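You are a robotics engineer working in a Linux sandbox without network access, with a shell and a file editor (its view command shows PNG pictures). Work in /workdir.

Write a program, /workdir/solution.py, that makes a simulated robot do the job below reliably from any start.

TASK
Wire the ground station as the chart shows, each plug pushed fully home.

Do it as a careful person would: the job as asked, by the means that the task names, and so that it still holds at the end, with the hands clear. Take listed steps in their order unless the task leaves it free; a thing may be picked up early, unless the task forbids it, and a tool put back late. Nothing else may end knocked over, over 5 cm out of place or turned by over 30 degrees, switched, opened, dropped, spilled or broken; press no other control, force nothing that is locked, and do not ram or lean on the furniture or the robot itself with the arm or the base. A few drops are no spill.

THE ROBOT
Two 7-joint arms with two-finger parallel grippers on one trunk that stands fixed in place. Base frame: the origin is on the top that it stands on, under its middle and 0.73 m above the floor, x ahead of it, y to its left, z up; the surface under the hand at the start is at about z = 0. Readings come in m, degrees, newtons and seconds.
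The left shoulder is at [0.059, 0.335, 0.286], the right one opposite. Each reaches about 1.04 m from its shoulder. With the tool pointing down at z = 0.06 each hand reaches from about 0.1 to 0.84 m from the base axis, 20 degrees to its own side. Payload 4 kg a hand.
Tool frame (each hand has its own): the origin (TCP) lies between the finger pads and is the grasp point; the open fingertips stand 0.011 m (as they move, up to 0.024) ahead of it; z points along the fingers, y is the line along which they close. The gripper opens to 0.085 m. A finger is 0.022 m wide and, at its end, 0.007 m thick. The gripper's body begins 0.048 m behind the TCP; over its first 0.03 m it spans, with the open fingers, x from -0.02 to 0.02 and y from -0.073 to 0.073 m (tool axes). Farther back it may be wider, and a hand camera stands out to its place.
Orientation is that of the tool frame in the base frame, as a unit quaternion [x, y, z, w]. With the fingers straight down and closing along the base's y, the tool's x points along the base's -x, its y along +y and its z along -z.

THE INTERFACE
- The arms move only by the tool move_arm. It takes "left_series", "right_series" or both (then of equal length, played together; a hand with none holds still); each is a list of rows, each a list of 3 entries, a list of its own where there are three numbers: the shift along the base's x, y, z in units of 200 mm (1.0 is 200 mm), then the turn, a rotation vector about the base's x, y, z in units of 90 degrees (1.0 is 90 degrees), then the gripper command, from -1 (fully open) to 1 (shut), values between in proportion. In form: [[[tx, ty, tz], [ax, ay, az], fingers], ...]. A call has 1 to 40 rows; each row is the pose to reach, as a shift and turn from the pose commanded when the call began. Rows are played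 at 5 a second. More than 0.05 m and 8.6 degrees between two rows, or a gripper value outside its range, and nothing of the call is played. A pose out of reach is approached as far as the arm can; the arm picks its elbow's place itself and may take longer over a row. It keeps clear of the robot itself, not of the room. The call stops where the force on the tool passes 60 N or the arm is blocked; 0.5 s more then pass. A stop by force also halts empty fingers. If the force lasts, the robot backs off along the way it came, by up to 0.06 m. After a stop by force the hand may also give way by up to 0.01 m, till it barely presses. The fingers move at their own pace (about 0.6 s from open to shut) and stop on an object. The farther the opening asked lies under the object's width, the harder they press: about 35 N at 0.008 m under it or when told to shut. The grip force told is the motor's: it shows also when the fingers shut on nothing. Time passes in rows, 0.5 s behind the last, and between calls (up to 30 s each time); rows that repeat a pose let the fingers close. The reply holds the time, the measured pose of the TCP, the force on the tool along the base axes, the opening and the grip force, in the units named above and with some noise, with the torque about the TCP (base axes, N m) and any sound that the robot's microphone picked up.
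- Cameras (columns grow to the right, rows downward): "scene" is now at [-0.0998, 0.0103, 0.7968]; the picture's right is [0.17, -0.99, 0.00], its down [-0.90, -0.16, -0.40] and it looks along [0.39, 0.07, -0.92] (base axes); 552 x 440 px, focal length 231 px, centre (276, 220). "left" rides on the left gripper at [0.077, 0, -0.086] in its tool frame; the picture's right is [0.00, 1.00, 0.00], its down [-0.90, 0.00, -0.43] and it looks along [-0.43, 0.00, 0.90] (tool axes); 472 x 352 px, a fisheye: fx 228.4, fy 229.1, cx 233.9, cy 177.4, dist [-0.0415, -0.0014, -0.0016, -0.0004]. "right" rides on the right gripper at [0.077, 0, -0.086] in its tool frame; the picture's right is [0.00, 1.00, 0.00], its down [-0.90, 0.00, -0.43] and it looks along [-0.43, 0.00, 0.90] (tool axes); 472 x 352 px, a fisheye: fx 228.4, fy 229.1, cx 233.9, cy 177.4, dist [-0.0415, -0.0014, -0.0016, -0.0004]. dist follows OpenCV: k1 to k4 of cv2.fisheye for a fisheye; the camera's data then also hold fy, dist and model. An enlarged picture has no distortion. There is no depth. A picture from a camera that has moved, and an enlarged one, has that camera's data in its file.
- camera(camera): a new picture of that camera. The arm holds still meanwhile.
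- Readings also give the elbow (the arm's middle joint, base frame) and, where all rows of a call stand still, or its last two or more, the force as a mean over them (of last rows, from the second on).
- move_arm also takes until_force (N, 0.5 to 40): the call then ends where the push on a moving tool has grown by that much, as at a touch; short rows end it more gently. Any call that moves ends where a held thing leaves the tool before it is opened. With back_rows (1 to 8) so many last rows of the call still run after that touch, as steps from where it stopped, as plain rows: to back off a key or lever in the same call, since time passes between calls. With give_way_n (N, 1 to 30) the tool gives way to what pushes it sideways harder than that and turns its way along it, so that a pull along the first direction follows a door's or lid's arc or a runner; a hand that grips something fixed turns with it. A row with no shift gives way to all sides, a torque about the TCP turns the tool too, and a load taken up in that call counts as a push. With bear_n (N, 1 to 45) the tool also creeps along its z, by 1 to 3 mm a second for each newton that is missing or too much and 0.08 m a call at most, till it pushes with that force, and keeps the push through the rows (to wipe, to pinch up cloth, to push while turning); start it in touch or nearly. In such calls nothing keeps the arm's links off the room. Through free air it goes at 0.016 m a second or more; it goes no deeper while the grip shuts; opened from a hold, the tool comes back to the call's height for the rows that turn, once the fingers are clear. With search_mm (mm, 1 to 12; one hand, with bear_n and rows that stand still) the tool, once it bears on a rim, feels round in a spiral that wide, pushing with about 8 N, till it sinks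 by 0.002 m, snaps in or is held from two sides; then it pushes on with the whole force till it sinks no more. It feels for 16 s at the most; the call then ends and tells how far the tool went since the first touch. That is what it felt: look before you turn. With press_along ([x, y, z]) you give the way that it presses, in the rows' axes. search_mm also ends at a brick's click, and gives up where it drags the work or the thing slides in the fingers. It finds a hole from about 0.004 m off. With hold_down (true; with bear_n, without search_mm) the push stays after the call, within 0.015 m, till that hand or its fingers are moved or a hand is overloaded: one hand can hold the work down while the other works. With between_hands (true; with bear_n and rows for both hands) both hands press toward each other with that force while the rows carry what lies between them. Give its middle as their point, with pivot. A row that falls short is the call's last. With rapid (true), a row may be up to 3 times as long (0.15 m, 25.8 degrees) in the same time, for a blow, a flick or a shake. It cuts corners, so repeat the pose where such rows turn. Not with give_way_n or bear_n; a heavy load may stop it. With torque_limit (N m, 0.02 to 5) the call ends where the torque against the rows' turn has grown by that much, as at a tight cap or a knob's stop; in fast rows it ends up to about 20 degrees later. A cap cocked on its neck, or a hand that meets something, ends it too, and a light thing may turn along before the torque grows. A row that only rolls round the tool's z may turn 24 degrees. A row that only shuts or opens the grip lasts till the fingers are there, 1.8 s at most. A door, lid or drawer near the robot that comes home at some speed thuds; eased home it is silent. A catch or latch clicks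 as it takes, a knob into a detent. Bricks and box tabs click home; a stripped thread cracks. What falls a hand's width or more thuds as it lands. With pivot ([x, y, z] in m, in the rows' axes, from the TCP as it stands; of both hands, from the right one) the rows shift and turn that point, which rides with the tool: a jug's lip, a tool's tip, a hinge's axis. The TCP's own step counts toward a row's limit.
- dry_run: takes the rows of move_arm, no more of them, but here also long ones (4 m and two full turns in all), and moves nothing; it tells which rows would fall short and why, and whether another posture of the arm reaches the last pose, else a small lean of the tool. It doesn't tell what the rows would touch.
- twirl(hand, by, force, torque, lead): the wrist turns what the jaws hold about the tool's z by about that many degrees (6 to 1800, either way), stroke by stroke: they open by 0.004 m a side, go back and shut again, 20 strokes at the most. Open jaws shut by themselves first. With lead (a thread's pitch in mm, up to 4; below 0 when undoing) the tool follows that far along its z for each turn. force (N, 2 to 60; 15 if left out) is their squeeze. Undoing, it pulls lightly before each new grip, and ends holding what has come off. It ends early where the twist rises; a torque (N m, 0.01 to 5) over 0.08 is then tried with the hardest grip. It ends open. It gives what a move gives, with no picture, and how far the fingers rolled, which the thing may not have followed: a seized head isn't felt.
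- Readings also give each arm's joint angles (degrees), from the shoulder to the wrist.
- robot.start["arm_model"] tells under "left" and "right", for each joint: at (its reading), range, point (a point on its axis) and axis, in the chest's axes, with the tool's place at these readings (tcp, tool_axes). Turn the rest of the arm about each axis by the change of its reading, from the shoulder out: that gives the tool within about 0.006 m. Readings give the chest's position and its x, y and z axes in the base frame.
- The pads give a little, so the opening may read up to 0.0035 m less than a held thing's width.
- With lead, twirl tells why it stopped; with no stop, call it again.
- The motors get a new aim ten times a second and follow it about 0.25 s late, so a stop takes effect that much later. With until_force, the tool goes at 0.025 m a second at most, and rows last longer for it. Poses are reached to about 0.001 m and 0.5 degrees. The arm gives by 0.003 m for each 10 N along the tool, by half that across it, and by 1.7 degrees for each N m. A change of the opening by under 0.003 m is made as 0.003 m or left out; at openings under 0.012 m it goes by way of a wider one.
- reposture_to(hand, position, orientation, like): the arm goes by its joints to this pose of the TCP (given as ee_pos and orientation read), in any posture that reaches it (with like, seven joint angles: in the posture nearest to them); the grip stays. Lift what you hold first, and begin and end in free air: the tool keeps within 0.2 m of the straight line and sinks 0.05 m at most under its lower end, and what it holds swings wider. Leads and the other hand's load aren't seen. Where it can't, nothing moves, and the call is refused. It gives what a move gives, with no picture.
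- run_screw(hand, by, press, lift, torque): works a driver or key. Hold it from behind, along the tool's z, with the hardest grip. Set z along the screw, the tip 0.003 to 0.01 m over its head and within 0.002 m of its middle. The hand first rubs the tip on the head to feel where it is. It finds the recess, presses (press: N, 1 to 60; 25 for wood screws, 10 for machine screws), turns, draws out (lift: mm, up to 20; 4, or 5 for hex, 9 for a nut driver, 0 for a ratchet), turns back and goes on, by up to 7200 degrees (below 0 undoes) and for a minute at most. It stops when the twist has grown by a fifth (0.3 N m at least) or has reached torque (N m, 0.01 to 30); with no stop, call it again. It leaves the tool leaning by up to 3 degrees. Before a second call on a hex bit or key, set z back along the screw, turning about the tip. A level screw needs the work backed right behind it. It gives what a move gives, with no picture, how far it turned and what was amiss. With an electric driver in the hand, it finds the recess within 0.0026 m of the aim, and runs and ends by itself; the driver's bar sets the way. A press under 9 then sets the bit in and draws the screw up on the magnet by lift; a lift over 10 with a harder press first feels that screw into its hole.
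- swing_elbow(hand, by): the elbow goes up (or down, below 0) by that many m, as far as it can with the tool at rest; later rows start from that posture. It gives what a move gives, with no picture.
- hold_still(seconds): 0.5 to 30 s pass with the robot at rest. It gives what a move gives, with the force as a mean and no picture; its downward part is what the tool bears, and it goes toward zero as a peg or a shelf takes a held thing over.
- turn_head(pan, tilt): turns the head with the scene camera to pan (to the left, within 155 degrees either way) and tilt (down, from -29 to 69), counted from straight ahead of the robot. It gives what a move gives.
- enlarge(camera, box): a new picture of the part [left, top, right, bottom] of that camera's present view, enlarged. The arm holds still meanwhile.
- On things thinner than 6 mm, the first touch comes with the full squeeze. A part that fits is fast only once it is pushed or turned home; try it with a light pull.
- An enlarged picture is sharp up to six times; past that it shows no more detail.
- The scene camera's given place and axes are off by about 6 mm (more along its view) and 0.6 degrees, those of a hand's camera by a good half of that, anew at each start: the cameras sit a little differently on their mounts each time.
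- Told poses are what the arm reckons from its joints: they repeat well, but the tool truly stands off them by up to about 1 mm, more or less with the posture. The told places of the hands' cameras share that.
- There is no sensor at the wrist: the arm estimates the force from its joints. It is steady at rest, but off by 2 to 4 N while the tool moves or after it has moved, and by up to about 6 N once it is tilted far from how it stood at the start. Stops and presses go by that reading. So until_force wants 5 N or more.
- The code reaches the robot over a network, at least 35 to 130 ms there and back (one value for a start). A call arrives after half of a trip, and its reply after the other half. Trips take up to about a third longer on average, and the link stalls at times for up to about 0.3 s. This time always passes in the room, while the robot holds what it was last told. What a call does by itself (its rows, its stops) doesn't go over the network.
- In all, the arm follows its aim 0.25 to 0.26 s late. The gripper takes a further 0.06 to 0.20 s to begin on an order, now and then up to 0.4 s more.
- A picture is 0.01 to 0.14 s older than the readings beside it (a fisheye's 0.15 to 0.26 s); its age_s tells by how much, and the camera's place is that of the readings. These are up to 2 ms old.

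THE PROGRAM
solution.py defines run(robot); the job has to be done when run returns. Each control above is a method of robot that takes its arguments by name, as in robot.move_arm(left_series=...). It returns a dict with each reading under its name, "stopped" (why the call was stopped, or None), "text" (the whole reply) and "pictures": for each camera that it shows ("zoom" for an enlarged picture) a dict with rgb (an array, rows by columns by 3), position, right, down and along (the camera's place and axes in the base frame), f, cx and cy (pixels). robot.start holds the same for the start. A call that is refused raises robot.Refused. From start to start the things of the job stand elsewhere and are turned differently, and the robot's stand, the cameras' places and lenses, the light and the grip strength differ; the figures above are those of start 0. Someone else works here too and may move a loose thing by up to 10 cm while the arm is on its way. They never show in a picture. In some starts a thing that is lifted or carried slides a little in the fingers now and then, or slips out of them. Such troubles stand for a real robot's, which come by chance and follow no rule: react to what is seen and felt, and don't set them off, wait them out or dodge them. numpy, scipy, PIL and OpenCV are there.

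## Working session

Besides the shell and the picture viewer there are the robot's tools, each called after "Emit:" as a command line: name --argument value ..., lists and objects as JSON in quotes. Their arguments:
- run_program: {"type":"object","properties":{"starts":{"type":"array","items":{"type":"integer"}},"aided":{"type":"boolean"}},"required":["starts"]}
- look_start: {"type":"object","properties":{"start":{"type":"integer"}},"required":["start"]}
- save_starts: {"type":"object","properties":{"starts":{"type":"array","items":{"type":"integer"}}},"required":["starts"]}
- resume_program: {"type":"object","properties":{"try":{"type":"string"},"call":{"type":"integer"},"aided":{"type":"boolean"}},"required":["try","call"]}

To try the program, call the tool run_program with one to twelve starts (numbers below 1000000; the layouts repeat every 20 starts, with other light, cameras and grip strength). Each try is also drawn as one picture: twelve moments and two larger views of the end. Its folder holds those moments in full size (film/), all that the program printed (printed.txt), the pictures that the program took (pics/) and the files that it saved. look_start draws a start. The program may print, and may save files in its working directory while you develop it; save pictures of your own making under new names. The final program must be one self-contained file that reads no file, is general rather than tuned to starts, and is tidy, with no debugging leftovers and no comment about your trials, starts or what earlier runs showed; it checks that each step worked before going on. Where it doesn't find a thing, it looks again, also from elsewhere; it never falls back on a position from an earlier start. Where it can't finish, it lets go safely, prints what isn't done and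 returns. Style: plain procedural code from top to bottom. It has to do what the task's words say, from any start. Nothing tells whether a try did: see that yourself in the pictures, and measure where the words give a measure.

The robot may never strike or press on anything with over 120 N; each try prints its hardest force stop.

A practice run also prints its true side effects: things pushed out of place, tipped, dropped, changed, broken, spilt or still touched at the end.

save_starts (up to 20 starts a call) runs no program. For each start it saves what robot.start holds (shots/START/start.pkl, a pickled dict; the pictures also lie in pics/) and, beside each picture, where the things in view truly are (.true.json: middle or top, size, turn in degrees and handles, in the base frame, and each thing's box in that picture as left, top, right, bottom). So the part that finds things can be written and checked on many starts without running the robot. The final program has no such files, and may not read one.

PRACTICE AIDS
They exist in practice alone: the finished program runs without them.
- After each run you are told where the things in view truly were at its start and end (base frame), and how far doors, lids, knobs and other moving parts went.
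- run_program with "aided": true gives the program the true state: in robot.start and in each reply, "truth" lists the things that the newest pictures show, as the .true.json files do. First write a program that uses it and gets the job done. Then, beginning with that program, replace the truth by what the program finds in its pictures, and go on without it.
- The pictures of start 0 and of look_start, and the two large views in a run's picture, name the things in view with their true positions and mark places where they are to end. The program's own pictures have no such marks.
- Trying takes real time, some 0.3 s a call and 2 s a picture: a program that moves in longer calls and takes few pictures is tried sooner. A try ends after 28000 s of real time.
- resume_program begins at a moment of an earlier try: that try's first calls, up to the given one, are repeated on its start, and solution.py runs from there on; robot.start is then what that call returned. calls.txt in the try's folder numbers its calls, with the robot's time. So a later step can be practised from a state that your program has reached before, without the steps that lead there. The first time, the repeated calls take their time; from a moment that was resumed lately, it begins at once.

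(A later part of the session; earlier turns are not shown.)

```bash
cd /workdir && cat dev/p1_basic.py dev/p2_chart.py
```

```text
"""Wires the ground station as its chart shows.

Each lead is taken by one plug after the other. The head camera finds the station, reads the chart and
follows the cords; the hand cameras do the fine work at the plugs and at the sockets.
"""
import itertools

import cv2
import numpy as np
from scipy import ndimage
from scipy.optimize import least_squares, minimize
from scipy.spatial import cKDTree
from scipy.spatial.transform import Rotation

RED, YELLOW = 0, 1
COLOUR_NAMES = ('power', 'video')
HANDS = ('left', 'right')
UP = np.array([0.0, 0.0, 1.0])

# The robot's measures in metres.
SIDES = {'left': 1, 'right': -1}
SHOULDERS = {'left': np.array([0.059, 0.335, 0.286]), 'right': np.array([0.059, -0.335, 0.286])}
FINGERS_DOWN = Rotation.from_quat([0, 1, 0, 0])
FINGERTIP, FINGER_SIDE = 0.0244, 0.011
# The fingers' edges on the camera's side at an opening of 0.012: y, span in z, outward change of light; z, span in y.
FINGER_LONG_EDGES = ((0.0075, -0.011, 0.02, 1), (0.0126, -0.011, 0.01, -1), (0.0184, -0.01, 0.006, 1))
FINGER_CROSS_EDGES = ((0.0214, 0.0063, 0.012), (-0.0124, 0.008, 0.012), (0.0124, 0.013, 0.016))
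FULL_OPENING, NARROW_OPENING = 0.085, 0.021
TRAVEL_HEIGHT, CARRY_HEIGHT, HOVER = 0.13, 0.105, 0.055
WRIST_MIDDLES = {False: np.radians(145), True: np.radians(-5)}

# The station's own measures in metres. Its frame: u into the socket faces, v to the left, z up.
SOCKET_V = 0.253 - np.array([0, 0.054, 0.115, 0.167, 0.219, 0.279, 0.331, 0.383, 0.4525, 0.5065])
SOCKET_COLOURS = (RED, YELLOW, YELLOW, RED, YELLOW, RED, RED, RED, YELLOW, RED)
SOCKET_Z = 0.042
RING_RADIUS = 0.009
STATION_HALF, STATION_TOP = 0.3, 0.072

# A plug's measures, from the middle of its body along its pin, and the cord between two boots.
BODY_END, BODY_SIDE, BOOT_END = 0.013, 0.006, -0.023
PIN_LENGTHS = (0.009, 0.013)
CORD_LENGTH = 0.40
GRASP_BACK = 0.005


# ---------------------------------------------------------------- geometry

def heading_vector(angle):
    return np.array([np.cos(angle), np.sin(angle), 0.0])


def wrap(angle):
    return (angle + np.pi) % (2 * np.pi) - np.pi


def unit(vector):
    return vector / (np.linalg.norm(vector, axis=-1, keepdims=True) + 1e-12)


def to_base(station, u, v, z=0.0):
    """Station coordinates as a point of the base frame."""
    u, v, z = (np.asarray(a, float)[..., None] for a in np.broadcast_arrays(u, v, z))
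    return station['origin'] + u * heading_vector(station['yaw']) + v * heading_vector(station['yaw'] + np.pi / 2) + z * UP


def to_station(station, points):
    """The u and v of base frame points."""
    shift = np.asarray(points)[..., :2] - station['origin'][:2]
    return np.stack([shift @ heading_vector(station['yaw'] + turn)[:2] for turn in (0, np.pi / 2)], -1)


def project(picture, points):
    """Pixel places of base frame points."""
    d = np.asarray(points, float) - picture['position']
    x, y, z = d @ picture['right'], d @ picture['down'], d @ picture['along']
    if picture.get('model') == 'fisheye':
        r = np.hypot(x, y) + 1e-12
        theta = np.arctan2(r, z)
        scale = theta * (1 + sum(k * theta ** (2 * i + 2) for i, k in enumerate(picture['dist']))) / r
    else:
        scale = 1 / np.maximum(z, 1e-6)
    return np.stack([picture['cx'] + picture['f'] * x * scale,
                     picture['cy'] + picture.get('fy', picture['f']) * y * scale], -1) - 0.5


def back_project(picture, pixels, point, normal):
    """Where the rays of an undistorted picture's pixels meet a plane."""
    pixels = np.asarray(pixels, float) + 0.5
    rays = ((pixels[..., :1] - picture['cx']) / picture['f'] * picture['right']
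            + (pixels[..., 1:] - picture['cy']) / picture.get('fy', picture['f']) * picture['down'] + picture['along'])
    return picture['position'] + rays * (((point - picture['position']) @ normal) / (rays @ normal))[..., None]


def resample(pictures, points):
    """The colours that the pictures show at a grid of points, and where any picture shows them."""
    out = np.zeros(points.shape, np.float32)
    best = np.zeros(points.shape[:2], np.float32)
    for picture in pictures:
        px = project(picture, points).astype(np.float32)
        height, width = picture['rgb'].shape[:2]
        inset = np.minimum(np.minimum(px[..., 0], width - 1 - px[..., 0]), np.minimum(px[..., 1], height - 1 - px[..., 1]))
        take = inset > best
        out[take] = cv2.remap(picture['rgb'].astype(np.float32), px[..., 0], px[..., 1], cv2.INTER_LINEAR)[take]
        best = np.maximum(best, inset)
    return out, best > 0


def ramp(value, low, high):
    return np.clip((value - low) / (high - low), 0, 1)


def disc(radius):
    span = np.arange(-int(radius), int(radius) + 1)
    return (np.hypot(*np.meshgrid(span, span)) <= radius).astype(np.uint8)


def colour_maps(rgb):
    """How red and how yellow each pixel is, from 0 to 1."""
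    r, g, b = (rgb[..., i].astype(np.float32) for i in range(3))
    warm = (r - g) / (r + g + 12)
    golden = (g - b) / (g + b + 12)
    red = ramp(warm, 0.10, 0.36) * (1 - ramp(golden, 0.25, 0.45) * (1 - ramp(warm, 0.25, 0.4)))
    yellow = ramp(golden, 0.22, 0.48) * ramp(warm, -0.07, 0.02) * (1 - ramp(warm, 0.25, 0.4))
    return np.stack([red, yellow]).astype(np.float32)


# ---------------------------------------------------------------- the station in the head camera

def ring_spots(pictures, height):
    """Base frame places and colours of small red and yellow spots, taken to lie at that height."""
    spots = []
    for picture in pictures:
        maps = colour_maps(picture['rgb'])
        for colour in (RED, YELLOW):
            mask = ndimage.binary_fill_holes(maps[colour] > 0.5).astype(np.uint8)
            mask = cv2.morphologyEx(mask, cv2.MORPH_CLOSE, np.ones((2, 2), np.uint8))
            _, _, stats, centres = cv2.connectedComponentsWithStats(mask)
            for (_, _, w, h, area), centre in zip(stats[1:], centres[1:]):
                point = back_project(picture, centre, height * UP, UP)
                pixel = (point - picture['position']) @ picture['along'] / picture['f']
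                if 3e-5 < area * pixel ** 2 < 3.2e-4 and max(w, h) * pixel < 0.026:
                    spots.append((point[0], point[1], colour))
    return np.array(spots).reshape(-1, 3)


def fit_station(points, sockets):
    """The station frame that puts those sockets nearest to the points."""
    v = SOCKET_V[sockets]
    slope, middle = np.polyfit(v, np.asarray(points)[:, :2], 1)
    left = unit(slope)
    origin = np.mean(np.asarray(points)[:, :2] - v[:, None] * left, 0)
    return {'origin': np.append(origin, 0.0), 'yaw': np.arctan2(left[1], left[0]) - np.pi / 2}


def find_station(pictures):
    """Matches the row of socket rings. Gives the station frame, or None."""
    spots = ring_spots(pictures, SOCKET_Z)
    colours = np.array(SOCKET_COLOURS)
    best, best_score = None, 5.0
    for a, b in itertools.permutations(spots, 2):
        gap = np.linalg.norm(a[:2] - b[:2])
        for i, j in itertools.combinations(range(len(colours)), 2):
            span = SOCKET_V[i] - SOCKET_V[j]
            if j < i + 4 or (colours[i], colours[j]) != (a[2], b[2]) or abs(gap - span) > 0.03 * span:
                continue
            places = a[:2] + (b[:2] - a[:2]) * ((SOCKET_V[i] - SOCKET_V) / span)[:, None]
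            miss = np.linalg.norm(places[:, None] - spots[:, :2], axis=2) + (colours[:, None] != spots[:, 2])
            score = np.sum(1 - ramp(miss.min(1), 0.001, 0.007))
            seen = np.flatnonzero(miss.min(1) < 0.005)
            if score > best_score:
                station = fit_station(spots[miss.argmin(1)[seen]], seen)
                if station['origin'] @ heading_vector(station['yaw']) > 0:
                    best, best_score = dict(station, seen=seen, points=spots[miss.argmin(1)[seen], :2]), score
    return best


# ---------------------------------------------------------------- the chart

def pairings(items):
    """Every way to group the items in twos."""
    if not items:
        yield []
    for k in range(1, len(items)):
        for rest in pairings(items[1:k] + items[k + 1:]):
            yield [(items[0], items[k])] + rest


def chart_plane(station, step):
    """A grid over the leaning plane behind the station in which the chart stands."""
    height, v = np.meshgrid(np.arange(0.33, 0.0, -step), np.arange(0.36, -0.36, -step), indexing='ij')
    return to_base(station, 0.085 + 0.56 * height, v, 0.83 * height)


def chart_terminals(maps):
    """The ten dots of the chart from left to right, as column and row, or None."""
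    dots = []
    for colour in (RED, YELLOW):
        mask = cv2.morphologyEx((maps[colour] > 0.4).astype(np.uint8), cv2.MORPH_OPEN, disc(2.6))
        _, _, stats, centres = cv2.connectedComponentsWithStats(mask)
        dots += [(*centre, colour) for centre, area in zip(centres[1:], stats[1:, 4]) if area < 160]
    dots = np.array(sorted(dots)).reshape(-1, 3)
    for a, b in itertools.combinations(dots, 2):
        if b[0] - a[0] > 200:
            off_line = np.abs(dots[:, 1] - np.interp(dots[:, 0], [a[0], b[0]], [a[1], b[1]]))
            row = dots[(off_line < 4) & (dots[:, 0] >= a[0]) & (dots[:, 0] <= b[0])]
            if tuple(row[:, 2]) == SOCKET_COLOURS:
                return row[:, :2]
    return None


def read_chart(pictures, station):
    """The pairs of sockets that the chart's U-shaped lines join, or None."""
    rgb = resample(pictures, chart_plane(station, 0.001))[0]
    terminals = chart_terminals(colour_maps(rgb))
    if terminals is None:
        return None
    on_paper = cv2.GaussianBlur(rgb, (0, 0), 0.8) / (cv2.medianBlur(rgb.astype(np.uint8), 21) + 1.0)
    ink = [cv2.dilate(ramp(on_paper[..., c] - on_paper[..., c + 1], 0.08, 0.2), disc(2.5)) for c in (RED, YELLOW)]
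    along = unit(terminals[-1] - terminals[0])
    depths = np.arange(16, 150, 2)[:, None, None]
    share = np.linspace(0, 1, 40)[:, None]

    def inked(colour, starts, ends):
        points = starts + (ends - starts) * share
        return ndimage.map_coordinates(ink[colour], [points[..., 1], points[..., 0]], order=1).mean(-1)

    best, best_score = None, 0.0
    for shear in np.arange(-0.12, 0.121, 0.015):
        down = np.array([-along[1], along[0]]) + shear * along
        scores = {}
        for i, j in itertools.combinations(range(len(terminals)), 2):
            colour = SOCKET_COLOURS[i]
            if SOCKET_COLOURS[j] == colour:
                a, b = terminals[i] + depths * down, terminals[j] + depths * down
                legs = np.minimum(inked(colour, terminals[i], a), inked(colour, terminals[j], b))
                overshoot = np.maximum(inked(colour, a + 7 * down, a + 15 * down), inked(colour, b + 7 * down, b + 15 * down))
                scores[i, j] = np.max(np.minimum(legs, inked(colour, a, b)) - 0.5 * overshoot)
        pairs = []
        for colour in (RED, YELLOW):
            sockets = [i for i, c in enumerate(SOCKET_COLOURS) if c == colour]
            pairs += max(pairings(sockets), key=lambda group: sum(scores[pair] for pair in group))
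        score = min(scores[pair] for pair in pairs)
        if score > max(best_score, 0.6):
            best, best_score = sorted(pairs), score
    return best
```

```bash
cd /workdir && cat dev/p3_leads.py dev/p4_motion.py
```

```text
# ---------------------------------------------------------------- plugs and cords in a picture

def top_view(pictures, corner, yaw, shape, step):
    """The pictures redrawn on the table, with yaw pointing up from the far left corner's place."""
    axes = -np.array([heading_vector(yaw), heading_vector(yaw + np.pi / 2)])
    points = corner + step * np.moveaxis(np.indices(shape), 0, -1) @ axes
    rgb, seen = resample(pictures, points)
    maps = colour_maps(rgb)
    light = cv2.GaussianBlur(rgb.max(-1), (0, 0), 0.6)
    around = cv2.blur(light, (int(0.03 / step),) * 2)
    return {'points': points, 'axes': axes, 'step': step, 'eye': np.array(pictures[0]['position']), 'rgb': rgb,
            'seen': seen, 'maps': maps, 'dark': (1 - ramp(light / (around + 1), 0.45, 0.8)) * (1 - maps.max(0)) * seen}


def view_place(view, points):
    """Row and column at which a top view shows base frame points."""
    corner, eye = view['points'][0, 0], view['eye']
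    flat = eye + (points - eye) * ((corner[2] - eye[2]) / (points[..., 2:] - eye[2]))
    return (flat - corner) @ view['axes'].T / view['step']


def view_values(view, layer, points):
    place = view_place(view, np.asarray(points, float))
    return ndimage.map_coordinates(layer, [place[..., 0].ravel(), place[..., 1].ravel()], order=1).reshape(place.shape[:-1])


def plug_parts(eye, points, centre, turn):
    """What the rays from the eye through the points meet: 1 the body, 2 the boot, 3 the cord, else 0."""
    origin, rays = turn.inv().apply(eye - centre), (points - eye) @ turn.as_matrix() + 1e-9
    parts, nearest = np.zeros(points.shape[:-1], int), np.full(points.shape[:-1], np.inf)
    for part, back, front, side in ((1, -BODY_END, BODY_END, 0.0056), (2, -0.018, -BODY_END, 0.0042),
                                    (2, BOOT_END, -0.018, 0.003), (3, -0.03, BOOT_END, 0.0018)):
        a, b = (np.array([back, -side, -side]) - origin) / rays, (np.array([front, side, side]) - origin) / rays
        enter, leave = np.minimum(a, b).max(-1), np.maximum(a, b).min(-1)
        hit = (enter < leave) & (enter < nearest)
        parts[hit], nearest[hit] = part, enter[hit]
    return parts


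def fit_plug(view, colour, centre, headings, slack):
    """The best match of a plug's outline within slack of the centre, as a plug with its score."""
    half, spare = int(0.034 / view['step']), int(slack / view['step'])
    place = np.round(view_place(view, centre)).astype(int)
    window = np.moveaxis(np.indices((2 * half + 1,) * 2) - half + place[:, None, None], 0, -1)
    points = view['points'][0, 0] + view['step'] * window @ view['axes']
    tint, dark = (cv2.getRectSubPix(layer.astype(np.float32), (2 * (half + spare) + 1,) * 2, place[::-1].astype(float))
                  for layer in (view['maps'][colour], view['dark']))
    best = {'score': -np.inf}
    for heading in headings:
        parts = plug_parts(view['eye'], points, centre, Rotation.from_euler('z', heading))
        body, boot, cord = ((parts == part).astype(np.float32) for part in (1, 2, 3))
        rim = cv2.dilate(body, disc(0.003 / view['step'])) * (parts == 0)
        weights = (0.75 * body / body.sum() + 0.1 * cord / cord.sum() - 0.3 * boot / boot.sum() - 0.45 * rim / rim.sum())
        scores = (cv2.matchTemplate(tint, weights.astype(np.float32), cv2.TM_CCORR)
                  + cv2.matchTemplate(dark, 0.15 * boot / boot.sum(), cv2.TM_CCORR))
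        at = np.unravel_index(scores.argmax(), scores.shape)
        if scores[at] > best['score']:
            scale = (view['eye'][2] - centre[2]) / (view['eye'][2] - points[0, 0, 2])
            best = {'score': float(scores[at]), 'colour': colour, 'heading': wrap(heading), 'socket': None,
                    'centre': centre + scale * view['step'] * (np.array(at) - spare) @ view['axes']}
    return best


def loose_plugs(view, allowed, least=0.5):
    """The plugs that lie on the allowed part of a top view, the clearest first."""
    found = []
    for colour in (RED, YELLOW):
        mask = ((view['maps'][colour] > 0.45) & allowed).astype(np.uint8)
        thickness = cv2.GaussianBlur(cv2.distanceTransform(mask, cv2.DIST_L2, 5), (0, 0), 0.002 / view['step']) * view['step']
        while thickness.max() > 0.0031 and len(found) < 60:
            at = np.unravel_index(thickness.argmax(), thickness.shape)
            ray = view['points'][at] - view['eye']
            centre = view['eye'] + ray * (BODY_SIDE - view['eye'][2]) / ray[2]
            plug = fit_plug(view, colour, centre, np.radians(np.arange(0, 360, 15)), 0.009)
            if plug['score'] > least - 0.15:
                plug = fit_plug(view, colour, plug['centre'], plug['heading'] + np.radians(np.arange(-10, 11, 2)), 0.003)
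            found.append(plug)
            cv2.circle(thickness, (int(at[1]), int(at[0])), int(0.01 / view['step']), 0, -1)
    plugs = []
    for plug in sorted(found, key=lambda p: -p['score']):
        if plug['score'] > least and not any(overlap(plug, other) for other in plugs):
            plugs.append(plug)
    return plugs


def overlap(plug, other):
    along, across, _ = Rotation.from_euler('z', -other['heading']).apply(plug['centre'] - other['centre'])
    return plug['colour'] == other['colour'] and abs(along) < 0.021 and abs(across) < 0.009


def boot_of(plug):
    return plug['centre'] + BOOT_END * heading_vector(plug['heading'])


def cord_height(plug, run):
    """How high a cord hangs at that distance from the plug's boot."""
    return 0.003 + (plug['centre'][2] - 0.003) * np.cos(np.pi / 2 * np.minimum(run / 0.13, 1)) ** 2


def follow_cord(view, plug, others, step=0.006, width=350):
    """Beam search along a plug's cord. Gives cost and path to each of the others, and the best path of all."""
    own, covering = view['maps'][plug['colour']], view['maps'][1 - plug['colour']]
    layer = np.maximum(np.minimum(1.15 * cv2.GaussianBlur(own, (0, 0), 1.0), 1), 0.6 * np.maximum(covering, ~view['seen']))
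    bends = np.radians([-30, -22, -16, -11, -7, -4, -2, 0, 2, 4, 7, 11, 16, 22, 30])
    angle = plug['heading'] + np.pi + np.radians(np.arange(-12, 13, 6))
    paths, cost, bend = np.tile(boot_of(plug), (len(angle), 1, 1)), np.zeros(len(angle)), np.zeros(len(angle))
    joins, open_path = [(np.inf, None)] * len(others), None
    for count in range(1, int((CORD_LENGTH + 0.05) / step)):
        parent, turn = np.repeat(np.arange(len(cost)), len(bends)), np.tile(bends, len(cost))
        angle, last = angle[parent] + turn, paths[parent, -1]
        rise = cord_height(plug, count * step) - cord_height(plug, (count - 1) * step)
        point = last + np.sqrt(step ** 2 - rise ** 2) * np.stack([np.cos(angle), np.sin(angle), 0 * angle], -1) + rise * UP
        support = view_values(view, layer, np.stack([point, (point + last) / 2])).mean(0)
        cost = cost[parent] + 2 * (1 - support) ** 2 + (turn / 0.5) ** 2 + ((turn - bend[parent]) / 0.3) ** 2
        order = np.argsort(cost)
        cells = np.round(np.column_stack([point[order, :2] / 0.0015, angle[order] / 0.09])).astype(np.int64)
        keep = order[np.sort(np.unique(cells @ [1, 4096, 4096 ** 2], return_index=True)[1])[:width]]
        paths = np.concatenate([paths[parent[keep]], point[keep, None]], 1)
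        angle, cost, bend = angle[keep], cost[keep], turn[keep]
        if count == int(CORD_LENGTH / step):
            open_path = paths[0]
        for k, other in enumerate(others):
            gap = (view_place(view, boot_of(other)) - view_place(view, paths[:, -1])) * view['step'] @ view['axes']
            along, across, _ = Rotation.from_euler('z', -other['heading']).apply(gap).T
            loose = plug['socket'] is None and other['socket'] is None
            stretch = (count * step + along - CORD_LENGTH) / (0.008 if loose else 0.016)
            total = (cost + (across / 0.003) ** 2 + (np.maximum(np.abs(along) - step / 2, 0) / 0.002) ** 2
                     + (wrap(angle - other['heading']) / 0.4) ** 2 + 4 * np.log1p(stretch ** 2 / 4)
                     + 2 * np.maximum(CORD_LENGTH / step - count, 0) ** 0.5)
            if total.min() < joins[k][0]:
                joins[k] = (total.min(), np.vstack([paths[total.argmin()], boot_of(other)]))
    return joins, open_path


# ---------------------------------------------------------------- moving the hands
# A pose is seven numbers: the TCP's place, the heading of a held plug, and the tool's lean as a rotation vector.

def make_pose(position, heading, lean=(0.0, 0.0, 0.0)):
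    return np.concatenate([position, [heading], lean])


def shifted(pose, shift):
    return make_pose(pose[:3] + shift, pose[3], pose[4:])


def at_height(pose, height):
    return shifted(pose, (height - pose[2]) * UP)


def turn_of(pose):
    return Rotation.from_rotvec(pose[4:]) * Rotation.from_euler('z', pose[3]) * FINGERS_DOWN


def drawn_back(pose, distance):
    return shifted(pose, -distance * turn_of(pose).apply(UP))


def present_pose(bot, hand):
    turn = Rotation.from_quat(bot['readings'][hand + '_orientation'])
    lean = Rotation.align_vectors([turn.apply(UP)], [-UP])[0]
    heading = (lean.inv() * turn * FINGERS_DOWN.inv()).as_rotvec()[2]
    return make_pose(bot['readings'][hand + '_ee_pos'], heading, lean.as_rotvec())


def from_shoulder(hand, pose):
    """How far a pose lies from the shoulder's upright axis, and in which direction."""
    x, y = pose[:2] - SHOULDERS[hand][:2]
    return np.hypot(x, y), np.arctan2(y, x)


def twist_of(bot, hand, pose, middle=None):
    """A pose's heading against the arm's direction, counted outward and within the wrist's range."""
    if middle is None:
        middle = WRIST_MIDDLES[bot['flipped'][hand]]
    return middle + wrap(SIDES[hand] * (pose[3] - from_shoulder(hand, pose)[1]) - middle)


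def strain(bot, hand, pose):
    """0 for a pose that the arm takes with ease, 1 or more for one that it probably can't take."""
    reach = from_shoulder(hand, pose)[0]
    off_middle = np.degrees(abs(twist_of(bot, hand, pose) - WRIST_MIDDLES[bot['flipped'][hand]]))
    return 1.2 * (ramp(reach, 0.62, 0.76) + ramp(-reach, -0.28, -0.225) + ramp(off_middle, 140, 180))


def path_through(bot, hand, poses, step):
    """Close poses from the present one through the given ones. A long way is turned as the wrist's range allows."""
    now = present_pose(bot, hand)
    last_joint = np.radians(bot['readings'][hand + '_joint angles'][6])
    twist_now = twist_of(bot, hand, now, (0 if bot['flipped'][hand] else np.pi) - last_joint)
    path, last = [], now
    for pose in poses:
        pose = pose.copy()
        pose[3] = last[3] + wrap(pose[3] - last[3])
        far = np.linalg.norm(pose[:2] - last[:2]) > 0.08 or abs(pose[3] - last[3]) > 0.6
        if far:
            pose[3] = (now[3] + from_shoulder(hand, pose)[1] - from_shoulder(hand, now)[1]
                       + SIDES[hand] * (twist_of(bot, hand, pose) - twist_now))
        turn = abs(pose[3] - last[3]) + np.linalg.norm(pose[4:] - last[4:])
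        count = int(np.ceil(max(np.linalg.norm(pose[:3] - last[:3]) / step, turn / np.radians(8), 1)))
        least = min(from_shoulder(hand, pose)[0], from_shoulder(hand, last)[0], 0.28)
        for share in np.arange(1, count + 1) / count:
            between = last + share * (pose - last)
            reach, azimuth = from_shoulder(hand, between)
            path.append(shifted(between, far * max(least - reach, 0) * heading_vector(azimuth)))
        last = pose
    return path


def rows_for(bot, hand, path):
    now = present_pose(bot, hand)
    rows, last = [], np.zeros(3)
    for pose in path:
        turn = (turn_of(pose) * turn_of(now).inv()).as_rotvec()
        last = min((turn + laps * 2 * np.pi * unit(turn) for laps in (0, -1, 1)), key=lambda t: np.linalg.norm(t - last))
        rows.append([((pose[:3] - now[:3]) / 0.2).tolist(), (last / (np.pi / 2)).tolist(), bot['fingers'][hand]])
    return rows


def play(bot, hand, rows, **options):
    reply = bot['robot'].move_arm(**{hand + '_series': rows}, **options)
    bot['readings'].update(reply)
    return reply


def move(bot, hand, poses, step=0.035, **options):
    """Moves the hand through the poses. Gives the last reply."""
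    path = path_through(bot, hand, poses, step)
    path.append(path[-1])
    for first in range(0, len(path), 40):
        reply = play(bot, hand, rows_for(bot, hand, path[first:first + 40]), **options)
        if reply['stopped']:
            break
    return reply


def arrive(bot, hand, poses, step=0.035, tolerance=0.002):
    """Moves through the poses in free air and tells whether the hand came to the last one."""
    for way in (poses, poses[-1:], poses[-1:]):
        if move(bot, hand, way, step)['stopped']:
            return False
        now = present_pose(bot, hand)
        miss, twist = np.linalg.norm(now[:3] - poses[-1][:3]), (turn_of(now) * turn_of(poses[-1]).inv()).magnitude()
        if miss < tolerance and twist < 10 * tolerance + 0.01:
            return True
        if miss > 0.03 or twist > 0.3:
            break
    return False


def in_reach(bot, hand, poses):
    path = path_through(bot, hand, poses, 0.035)
    corners = [k for k, pose in enumerate(path) if any(np.allclose(pose[:3], given[:3]) for given in poses)]
    chosen = sorted(set(corners + list(range(0, len(path), len(path) // (40 - len(corners)) + 1))))
    try:
        reply = bot['robot'].dry_run(**{hand + '_series': rows_for(bot, hand, [path[k] for k in chosen])})
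    except bot['robot'].Refused:
        return False
    return 'fall short' not in reply['text']


def aim_fingers(bot, hand, opening):
    """Sets the opening that the next move will carry out."""
    bot['fingers'][hand] = 1 - 2 * opening / FULL_OPENING


def set_fingers(bot, hand, opening):
    """Opens or shuts the fingers on the spot and gives the opening that they reach."""
    aim_fingers(bot, hand, opening)
    return play(bot, hand, [[[0, 0, 0], [0, 0, 0], bot['fingers'][hand]]] * 3)[hand + '_gripper_width']


def way_over(start, pose, height=TRAVEL_HEIGHT):
    """Up, across and down to the pose."""
    return [at_height(start, max(start[2], height)), at_height(pose, max(pose[2], height)), pose]


def park_pose(bot, hand):
    """A pose out of the head camera's view of the leads and not behind the station's front."""
    for azimuth in SIDES[hand] * np.radians(np.arange(42, -91, -4)):
        position = SHOULDERS[hand] * [1, 1, 0] + 0.30 * heading_vector(azimuth) + 0.22 * UP
        if to_station(bot['station'], position)[0] < 0.02:
            break
    return make_pose(position, azimuth + SIDES[hand] * np.radians(20 if bot['flipped'][hand] else 60))


def park(bot, hand):
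    pose, now = park_pose(bot, hand), present_pose(bot, hand)
    if np.linalg.norm(pose[:3] - now[:3]) > 0.02:
        arrive(bot, hand, way_over(now, pose), 0.04, 0.02)


def choose_wrist(bot, hand):
    """Turns the wrist over if its last joint would otherwise come to its end at the sockets."""
    poses = [make_pose(to_base(bot['station'], -0.04, v), bot['station']['yaw']) for v in SOCKET_V]
    wanted = min(twist_of(bot, hand, pose, 0.0) for pose in poses) < 0
    for reach, turn in ((0.36, 0), (0.3, -20), (0.44, -10)):
        if bot['flipped'][hand] == wanted:
            break
        now = present_pose(bot, hand)
        azimuth = from_shoulder(hand, park_pose(bot, hand))[1] + SIDES[hand] * np.radians(turn)
        pose = make_pose(SHOULDERS[hand] + reach * heading_vector(azimuth), now[3] + azimuth - from_shoulder(hand, now)[1])
        move(bot, hand, list(np.linspace(now, pose, 12)[1:]))
        joints = bot['readings'][hand + '_joint angles']
        like = [*joints[:4], np.degrees(wrap(np.radians(joints[4] + 180))), -joints[5], np.degrees(wrap(np.radians(joints[6] + 180)))]
        try:
            bot['readings'].update(bot['robot'].reposture_to(
                hand=hand, position=pose[:3].tolist(), orientation=turn_of(pose).as_quat().tolist(), like=like))
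            bot['readings'].update(bot['robot'].swing_elbow(hand=hand, by=0.2))
        except bot['robot'].Refused:
            pass
        bot['flipped'][hand] = bot['readings'][hand + '_joint angles'][5] < 0
```

```bash
cd /workdir && cat dev/p5_cameras.py dev/p6_survey.py
```

```text
# ---------------------------------------------------------------- taking pictures and setting the cameras right

def corrected(picture, error):
    """The picture with its camera shifted and turned by that error, which is given in the camera's axes."""
    axes = np.array([picture[name] for name in ('right', 'down', 'along')], float)
    right, down, along = Rotation.from_rotvec(error[3:] @ axes).apply(axes)
    return dict(picture, position=picture['position'] + error[:3] @ axes, right=right, down=down, along=along)


def enlarged(bot, camera, box):
    picture = bot['robot'].enlarge(camera=camera, box=[int(round(edge)) for edge in box])['pictures']['zoom']
    return corrected(picture, bot['errors'][camera])


def aim_head(bot, pan, tilt=60.0):
    bot['readings'].update(bot['robot'].turn_head(pan=float(pan), tilt=float(tilt)))
    bot['scene'] = bot['robot'].camera(camera='scene')['pictures']['scene']


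def head_pictures(bot, corners, pixel):
    """Enlarged pictures that cover the corners' surroundings with pixels of about that size."""
    scene = bot['scene']
    full = np.array(scene['rgb'].shape[1::-1], float)
    places = np.clip(project(scene, corners), 0, full)
    low, span = places.min(0), np.ptp(places, axis=0) + 1
    zoom = min((np.mean(corners, 0) - scene['position']) @ scene['along'] / (pixel * scene['f']), 6)
    counts = np.maximum(np.ceil(span * zoom / full - 0.15), 1).astype(int)
    size = np.minimum(full * (span / counts / full).max() + 3, full)
    middles = [np.clip(low + span * (np.array(tile) + 0.5) / counts, size / 2, full - size / 2) for tile in np.ndindex(*counts)]
    return [enlarged(bot, 'scene', np.r_[middle - size / 2, middle + size / 2]) for middle in middles]


def hand_picture(bot, hand, point, radius):
    """An enlarged picture of what lies within the radius around a point."""
    start, now = bot['robot'].start, present_pose(bot, hand)
    first = start['pictures'][hand]
    point = start[hand + '_ee_pos'] + (Rotation.from_quat(start[hand + '_orientation']) * turn_of(now).inv()).apply(point - now[:3])
    full = np.array(first['rgb'].shape[1::-1], float)
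    half = min(first['f'] * radius / np.linalg.norm(point - first['position']), full.min() / 2)
    middle = np.clip(project(first, point), half, full - half)
    return enlarged(bot, hand, np.r_[middle - half, middle + half])


def socket_place(station, socket):
    return to_base(station, 0.0, SOCKET_V[socket], SOCKET_Z)


def ring_pixel(picture, station, socket, slack):
    """Where a picture shows the middle of a free socket's ring, or None."""
    step = 0.00025
    z, v = np.meshgrid(*(np.arange(-RING_RADIUS - extra, RING_RADIUS + extra, step) for extra in slack), indexing='ij')
    points = to_base(station, 0.0, SOCKET_V[socket] + v, SOCKET_Z + z)
    tint = colour_maps(resample([picture], points)[0])[SOCKET_COLOURS[socket]]
    count, labels = cv2.connectedComponents(ndimage.binary_fill_holes(tint > 0.5).astype(np.uint8))
    for label in range(1, count):
        spot = labels == label
        whole = not (spot[[0, -1]].any() or spot[:, [0, -1]].any())
        widths = np.array([np.ptp(z[spot]), np.ptp(v[spot])]) / (2 * RING_RADIUS)
        if whole and np.all(np.abs(widths - 1) < 0.25) and spot.sum() * step ** 2 > 0.9 * widths.prod() * np.pi * RING_RADIUS ** 2:
            return project(picture, points[spot].mean(0))
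    return None


def ring_misses(sightings, error, station):
    """By how many millimetres the rings' pictures lie off their places."""
    misses = []
    for picture, socket, pixel in sightings:
        place = socket_place(station, socket)
        scale = 1000 * np.linalg.norm(place - picture['position']) / picture['f']
        misses.append(scale * (project(corrected(picture, error), place) - pixel))
    return np.ravel(misses)


def correct_hand_camera(bot, hand):
    """Finds where a hand camera truly sits from how it shows the edges of its own fingers."""
    bot['errors'][hand] = np.zeros(6)
    set_fingers(bot, hand, 0.012)
    now, step = present_pose(bot, hand), 0.0002
    turn = turn_of(now)
    picture = hand_picture(bot, hand, now[:3] + turn.apply([FINGER_SIDE, 0, 0.002]), 0.024)
    z, y = np.meshgrid(np.arange(-0.03, 0.045, step), np.arange(-0.034, 0.034, step), indexing='ij')
    rgb, seen = resample([picture], now[:3] + np.stack([0 * y + FINGER_SIDE, y, z], -1) @ turn.as_matrix().T)
    light, inside = cv2.GaussianBlur(np.log(rgb + 12), (0, 0), 1.0), cv2.erode(seen.astype(np.uint8), disc(4))
    steps_z = inside * np.abs(np.tanh(12 * np.gradient(light, axis=0))).mean(-1)
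    steps_y = inside * np.tanh(12 * np.gradient(light, axis=1)).mean(-1)
    long_edges = np.array([(side * at, t, side * sign) for side in (1, -1)
                           for at, low, high, sign in FINGER_LONG_EDGES for t in np.linspace(low, high, 8)]).T
    cross_edges = np.array([(side * t, at, 1) for side in (1, -1)
                            for at, low, high in FINGER_CROSS_EDGES for t in np.linspace(low, high, 5)]).T
    best = np.array([1.0, 0.0, 0.0])
    for spans, counts in (((0.16, 0.012, 0.02), (17, 61, 101)), ((0.03, 0.0005, 0.0008), (31, 21, 33))):
        grid = np.meshgrid(*(b + np.linspace(-s, s, n) for b, s, n in zip(best, spans, counts)), indexing='ij')
        scale, dy, dz = (g[..., None] for g in grid)
        scores = sum((sign * ndimage.map_coordinates(layer, [(scale * ez + dz - z[0, 0]) / step, (scale * ey + dy - y[0, 0]) / step],
                                                     order=1)).mean(-1)
                     for layer, (ey, ez, sign) in ((steps_y, long_edges), (steps_z, cross_edges)))
        best = np.array([g.flat[scores.argmax()] for g in grid])
    told = turn.inv().apply(picture['position'] - now[:3])
    shift = turn.apply([FINGER_SIDE, 0, 0] - (np.r_[FINGER_SIDE, best[1:]] - told) / best[0] - told)
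    bot['errors'][hand][:3] = [shift @ picture[name] for name in ('right', 'down', 'along')]
    return scores.max() > 1.0


def measure_station(bot, hand):
    """The station's place as that hand finds it from close looks at the rings, or None."""
    station = bot['station']
    poses = [make_pose(to_base(station, -0.07, v, 0.085), station['yaw']) for v in SOCKET_V]
    easy = [k for k, pose in enumerate(poses) if strain(bot, hand, pose) < 0.5][::SIDES[hand]]
    aim_fingers(bot, hand, FULL_OPENING)
    points = {}
    for group in np.array_split(easy, 3):
        for socket in sorted(group, key=lambda k: -abs(k - np.mean(easy))):
            way = way_over(present_pose(bot, hand), poses[socket], 0.1)
            if in_reach(bot, hand, way) and arrive(bot, hand, way):
                picture = hand_picture(bot, hand, socket_place(station, socket), 0.04)
                pixel = ring_pixel(picture, station, socket, (0.024, 0.02))
                if pixel is not None:
                    points[socket] = back_project(picture, pixel, SOCKET_Z * UP, UP)
                    break
    aim_fingers(bot, hand, NARROW_OPENING)
    park(bot, hand)
    return fit_station(list(points.values()), list(points)) if len(points) > 1 else None


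def correct_head_camera(bot, station):
    """Finds the head camera's error from where it shows the rings of the measured station."""
    bot['errors']['scene'] = np.zeros(6)
    pictures = head_pictures(bot, to_base(station, 0.0, [-0.29, -0.29, 0.29, 0.29], [0.0, 0.08, 0.0, 0.08]), 0.0007)
    sightings = [(picture, socket, ring_pixel(picture, bot['station'], socket, (0.008, 0.006)))
                 for picture in pictures for socket in range(len(SOCKET_V))]
    sightings = [sighting for sighting in sightings if sighting[2] is not None]
    spread = np.array([0.006, 0.006, 0.01] + [0.01] * 3)
    bot['errors']['scene'] = least_squares(lambda x: np.r_[ring_misses(sightings, x, station) / 0.5, x / spread],
                                           np.zeros(6), x_scale=spread, loss='soft_l1', f_scale=2.0).x


def locate_station(bot):
    """Searches for the station, if need be with the hands drawn up and the head turned elsewhere."""
    for attempt, pan in enumerate((10, 10, -40, 55)):
        if attempt == 1:
            for hand in HANDS:
                now = present_pose(bot, hand)
                reach, azimuth = from_shoulder(hand, now)
                arrive(bot, hand, [shifted(at_height(now, 0.4), (0.27 - reach) * heading_vector(azimuth))], tolerance=0.02)
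        aim_head(bot, pan)
        ahead = {'origin': np.zeros(3), 'yaw': np.radians(pan - 10)}
        station = find_station(head_pictures(bot, to_base(ahead, [0.2, 0.2, 0.8, 0.8], [-0.45, 0.5, -0.45, 0.5], SOCKET_Z), 0.0011))
        if station is not None:
            return station
    return None


def face_leads(bot, extra_pan=0.0):
    towards = to_base(bot['station'], -0.1, 0.0) - bot['scene']['position']
    aim_head(bot, np.degrees(np.arctan2(towards[1], towards[0])) + extra_pan)


def look_at_chart(bot):
    for pixel, extra_pan in ((0.0009, 0), (0.0007, 20), (0.0007, -20)):
        face_leads(bot, extra_pan)
        corners = chart_plane(bot['station'], 0.01)[[3, 3, -3, -3], [4, -4, 4, -4]]
        pairs = read_chart(head_pictures(bot, corners, pixel), bot['station'])
        if pairs is not None:
            return pairs
    return None


# ---------------------------------------------------------------- what lies where
# A lead is a dict of its ends (one or two plugs) and the path of its cord from the first end's boot.

def seated_plugs(view, station):
    plugs = []
    for socket, colour in enumerate(SOCKET_COLOURS):
        home = to_base(station, -BODY_END, SOCKET_V[socket], SOCKET_Z)
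        plug = fit_plug(view, colour, home, [station['yaw']], 0.007)
        if plug['score'] > 0.45:
            plugs.append(dict(plug, socket=socket, gap=-BODY_END - to_station(station, plug['centre'])[0]))
    return plugs


def same_plug(plug, other):
    if plug['socket'] is not None or other['socket'] is not None:
        return plug['socket'] == other['socket']
    return (plug['colour'] == other['colour'] and np.linalg.norm(plug['centre'] - other['centre']) < 0.012
            and abs(wrap(plug['heading'] - other['heading'])) < 0.5)


def partial_pairings(items):
    """Every way to group some of the items in twos."""
    if len(items) < 2:
        yield []
        return
    yield from partial_pairings(items[1:])
    for k in range(1, len(items)):
        for rest in partial_pairings(items[1:k] + items[k + 1:]):
            yield [(items[0], items[k])] + rest


def join_plugs(view, plugs, earlier):
    """Sorts the plugs of one colour into leads by their cords and by what was known of those that have not moved."""
    traces = [follow_cord(view, plug, plugs) for plug in plugs]
    was_in = [next((k for k, lead in enumerate(earlier) if any(same_plug(plug, end) for end in lead['ends'])), None)
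              for plug in plugs]
    costs = {}
    for i, j in itertools.combinations(range(len(plugs)), 2):
        both_ways = sorted((traces[i][0][j][0], traces[j][0][i][0]))
        costs[i, j] = min(np.mean(both_ways), both_ways[0] + 4)
        if None not in (was_in[i], was_in[j]) and len(earlier[was_in[i]]['ends']) + len(earlier[was_in[j]]['ends']) > 2:
            costs[i, j] += -4 if was_in[i] == was_in[j] else 4
    worth = [20 if plug['socket'] is not None else 8 + 12 * ramp(plug['score'], 0.45, 0.7) for plug in plugs]
    count = SOCKET_COLOURS.count(plugs[0]['colour']) // 2
    pairs = min((pairs for pairs in partial_pairings(list(range(len(plugs)))) if len(pairs) <= count),
                key=lambda pairs: sum(costs[i, j] - worth[i] - worth[j] for i, j in pairs))
    leads = []
    for pair in pairs:
        i, j = pair if traces[pair[0]][0][pair[1]][0] < traces[pair[1]][0][pair[0]][0] else pair[::-1]
        path = traces[i][0][j][1]
        path[:, 2] = np.maximum(path[:, 2], cord_height(plugs[j], np.linspace(CORD_LENGTH, 0, len(path))))
        leads.append({'ends': [plugs[i], plugs[j]], 'path': path, 'cost': costs[pair]})
    for k in sorted(set(range(len(plugs))) - set(sum(pairs, ())), key=lambda k: -worth[k]):
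        if plugs[k]['socket'] is not None or len(leads) < count:
            leads.append({'ends': [plugs[k]], 'path': traces[k][1], 'cost': worth[k]})
    return leads


def look_at_leads(bot):
    """With the hands out of the way, finds the plugs, in sockets or loose, and which belong together."""
    for hand in HANDS:
        park(bot, hand)
    station = bot['station']
    corners = to_base(station, [0.05, 0.05, -0.38, -0.38], [0.42, -0.46, 0.42, -0.46])
    view = top_view(head_pictures(bot, corners, 0.0009), to_base(station, 0.1, 0.44, 0.004), station['yaw'], (520, 940), 0.001)
    u, v = np.moveaxis(to_station(station, view['points']), -1, 0)
    bulky = cv2.morphologyEx((view['maps'].max(0) > 0.3).astype(np.uint8), cv2.MORPH_OPEN, disc(16))
    view['bulky'] = cv2.dilate(bulky, disc(12)) > 0
    on_table = ((u < -0.003) | (np.abs(v) > STATION_HALF)) & ~view['bulky']
    seated = seated_plugs(view, station)
    loose = [plug for plug in loose_plugs(view, on_table, 0.45)
             if all(np.linalg.norm(view_place(view, plug['centre']) - view_place(view, other['centre'])) > 14
                    or plug['colour'] != other['colour'] for other in seated)]
    leads = []
    for colour in (RED, YELLOW):
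        plugs = [plug for plug in seated + loose if plug['colour'] == colour][:SOCKET_COLOURS.count(colour) + 2]
        if plugs:
            leads += join_plugs(view, plugs, bot['leads'])
    bot['view'], bot['leads'] = view, leads


def path_from(lead, plug):
    return lead['path'] if lead['ends'][0] is plug else lead['path'][::-1]


def other_end(lead, plug):
    return next((end for end in lead['ends'] if end is not plug), None)
```

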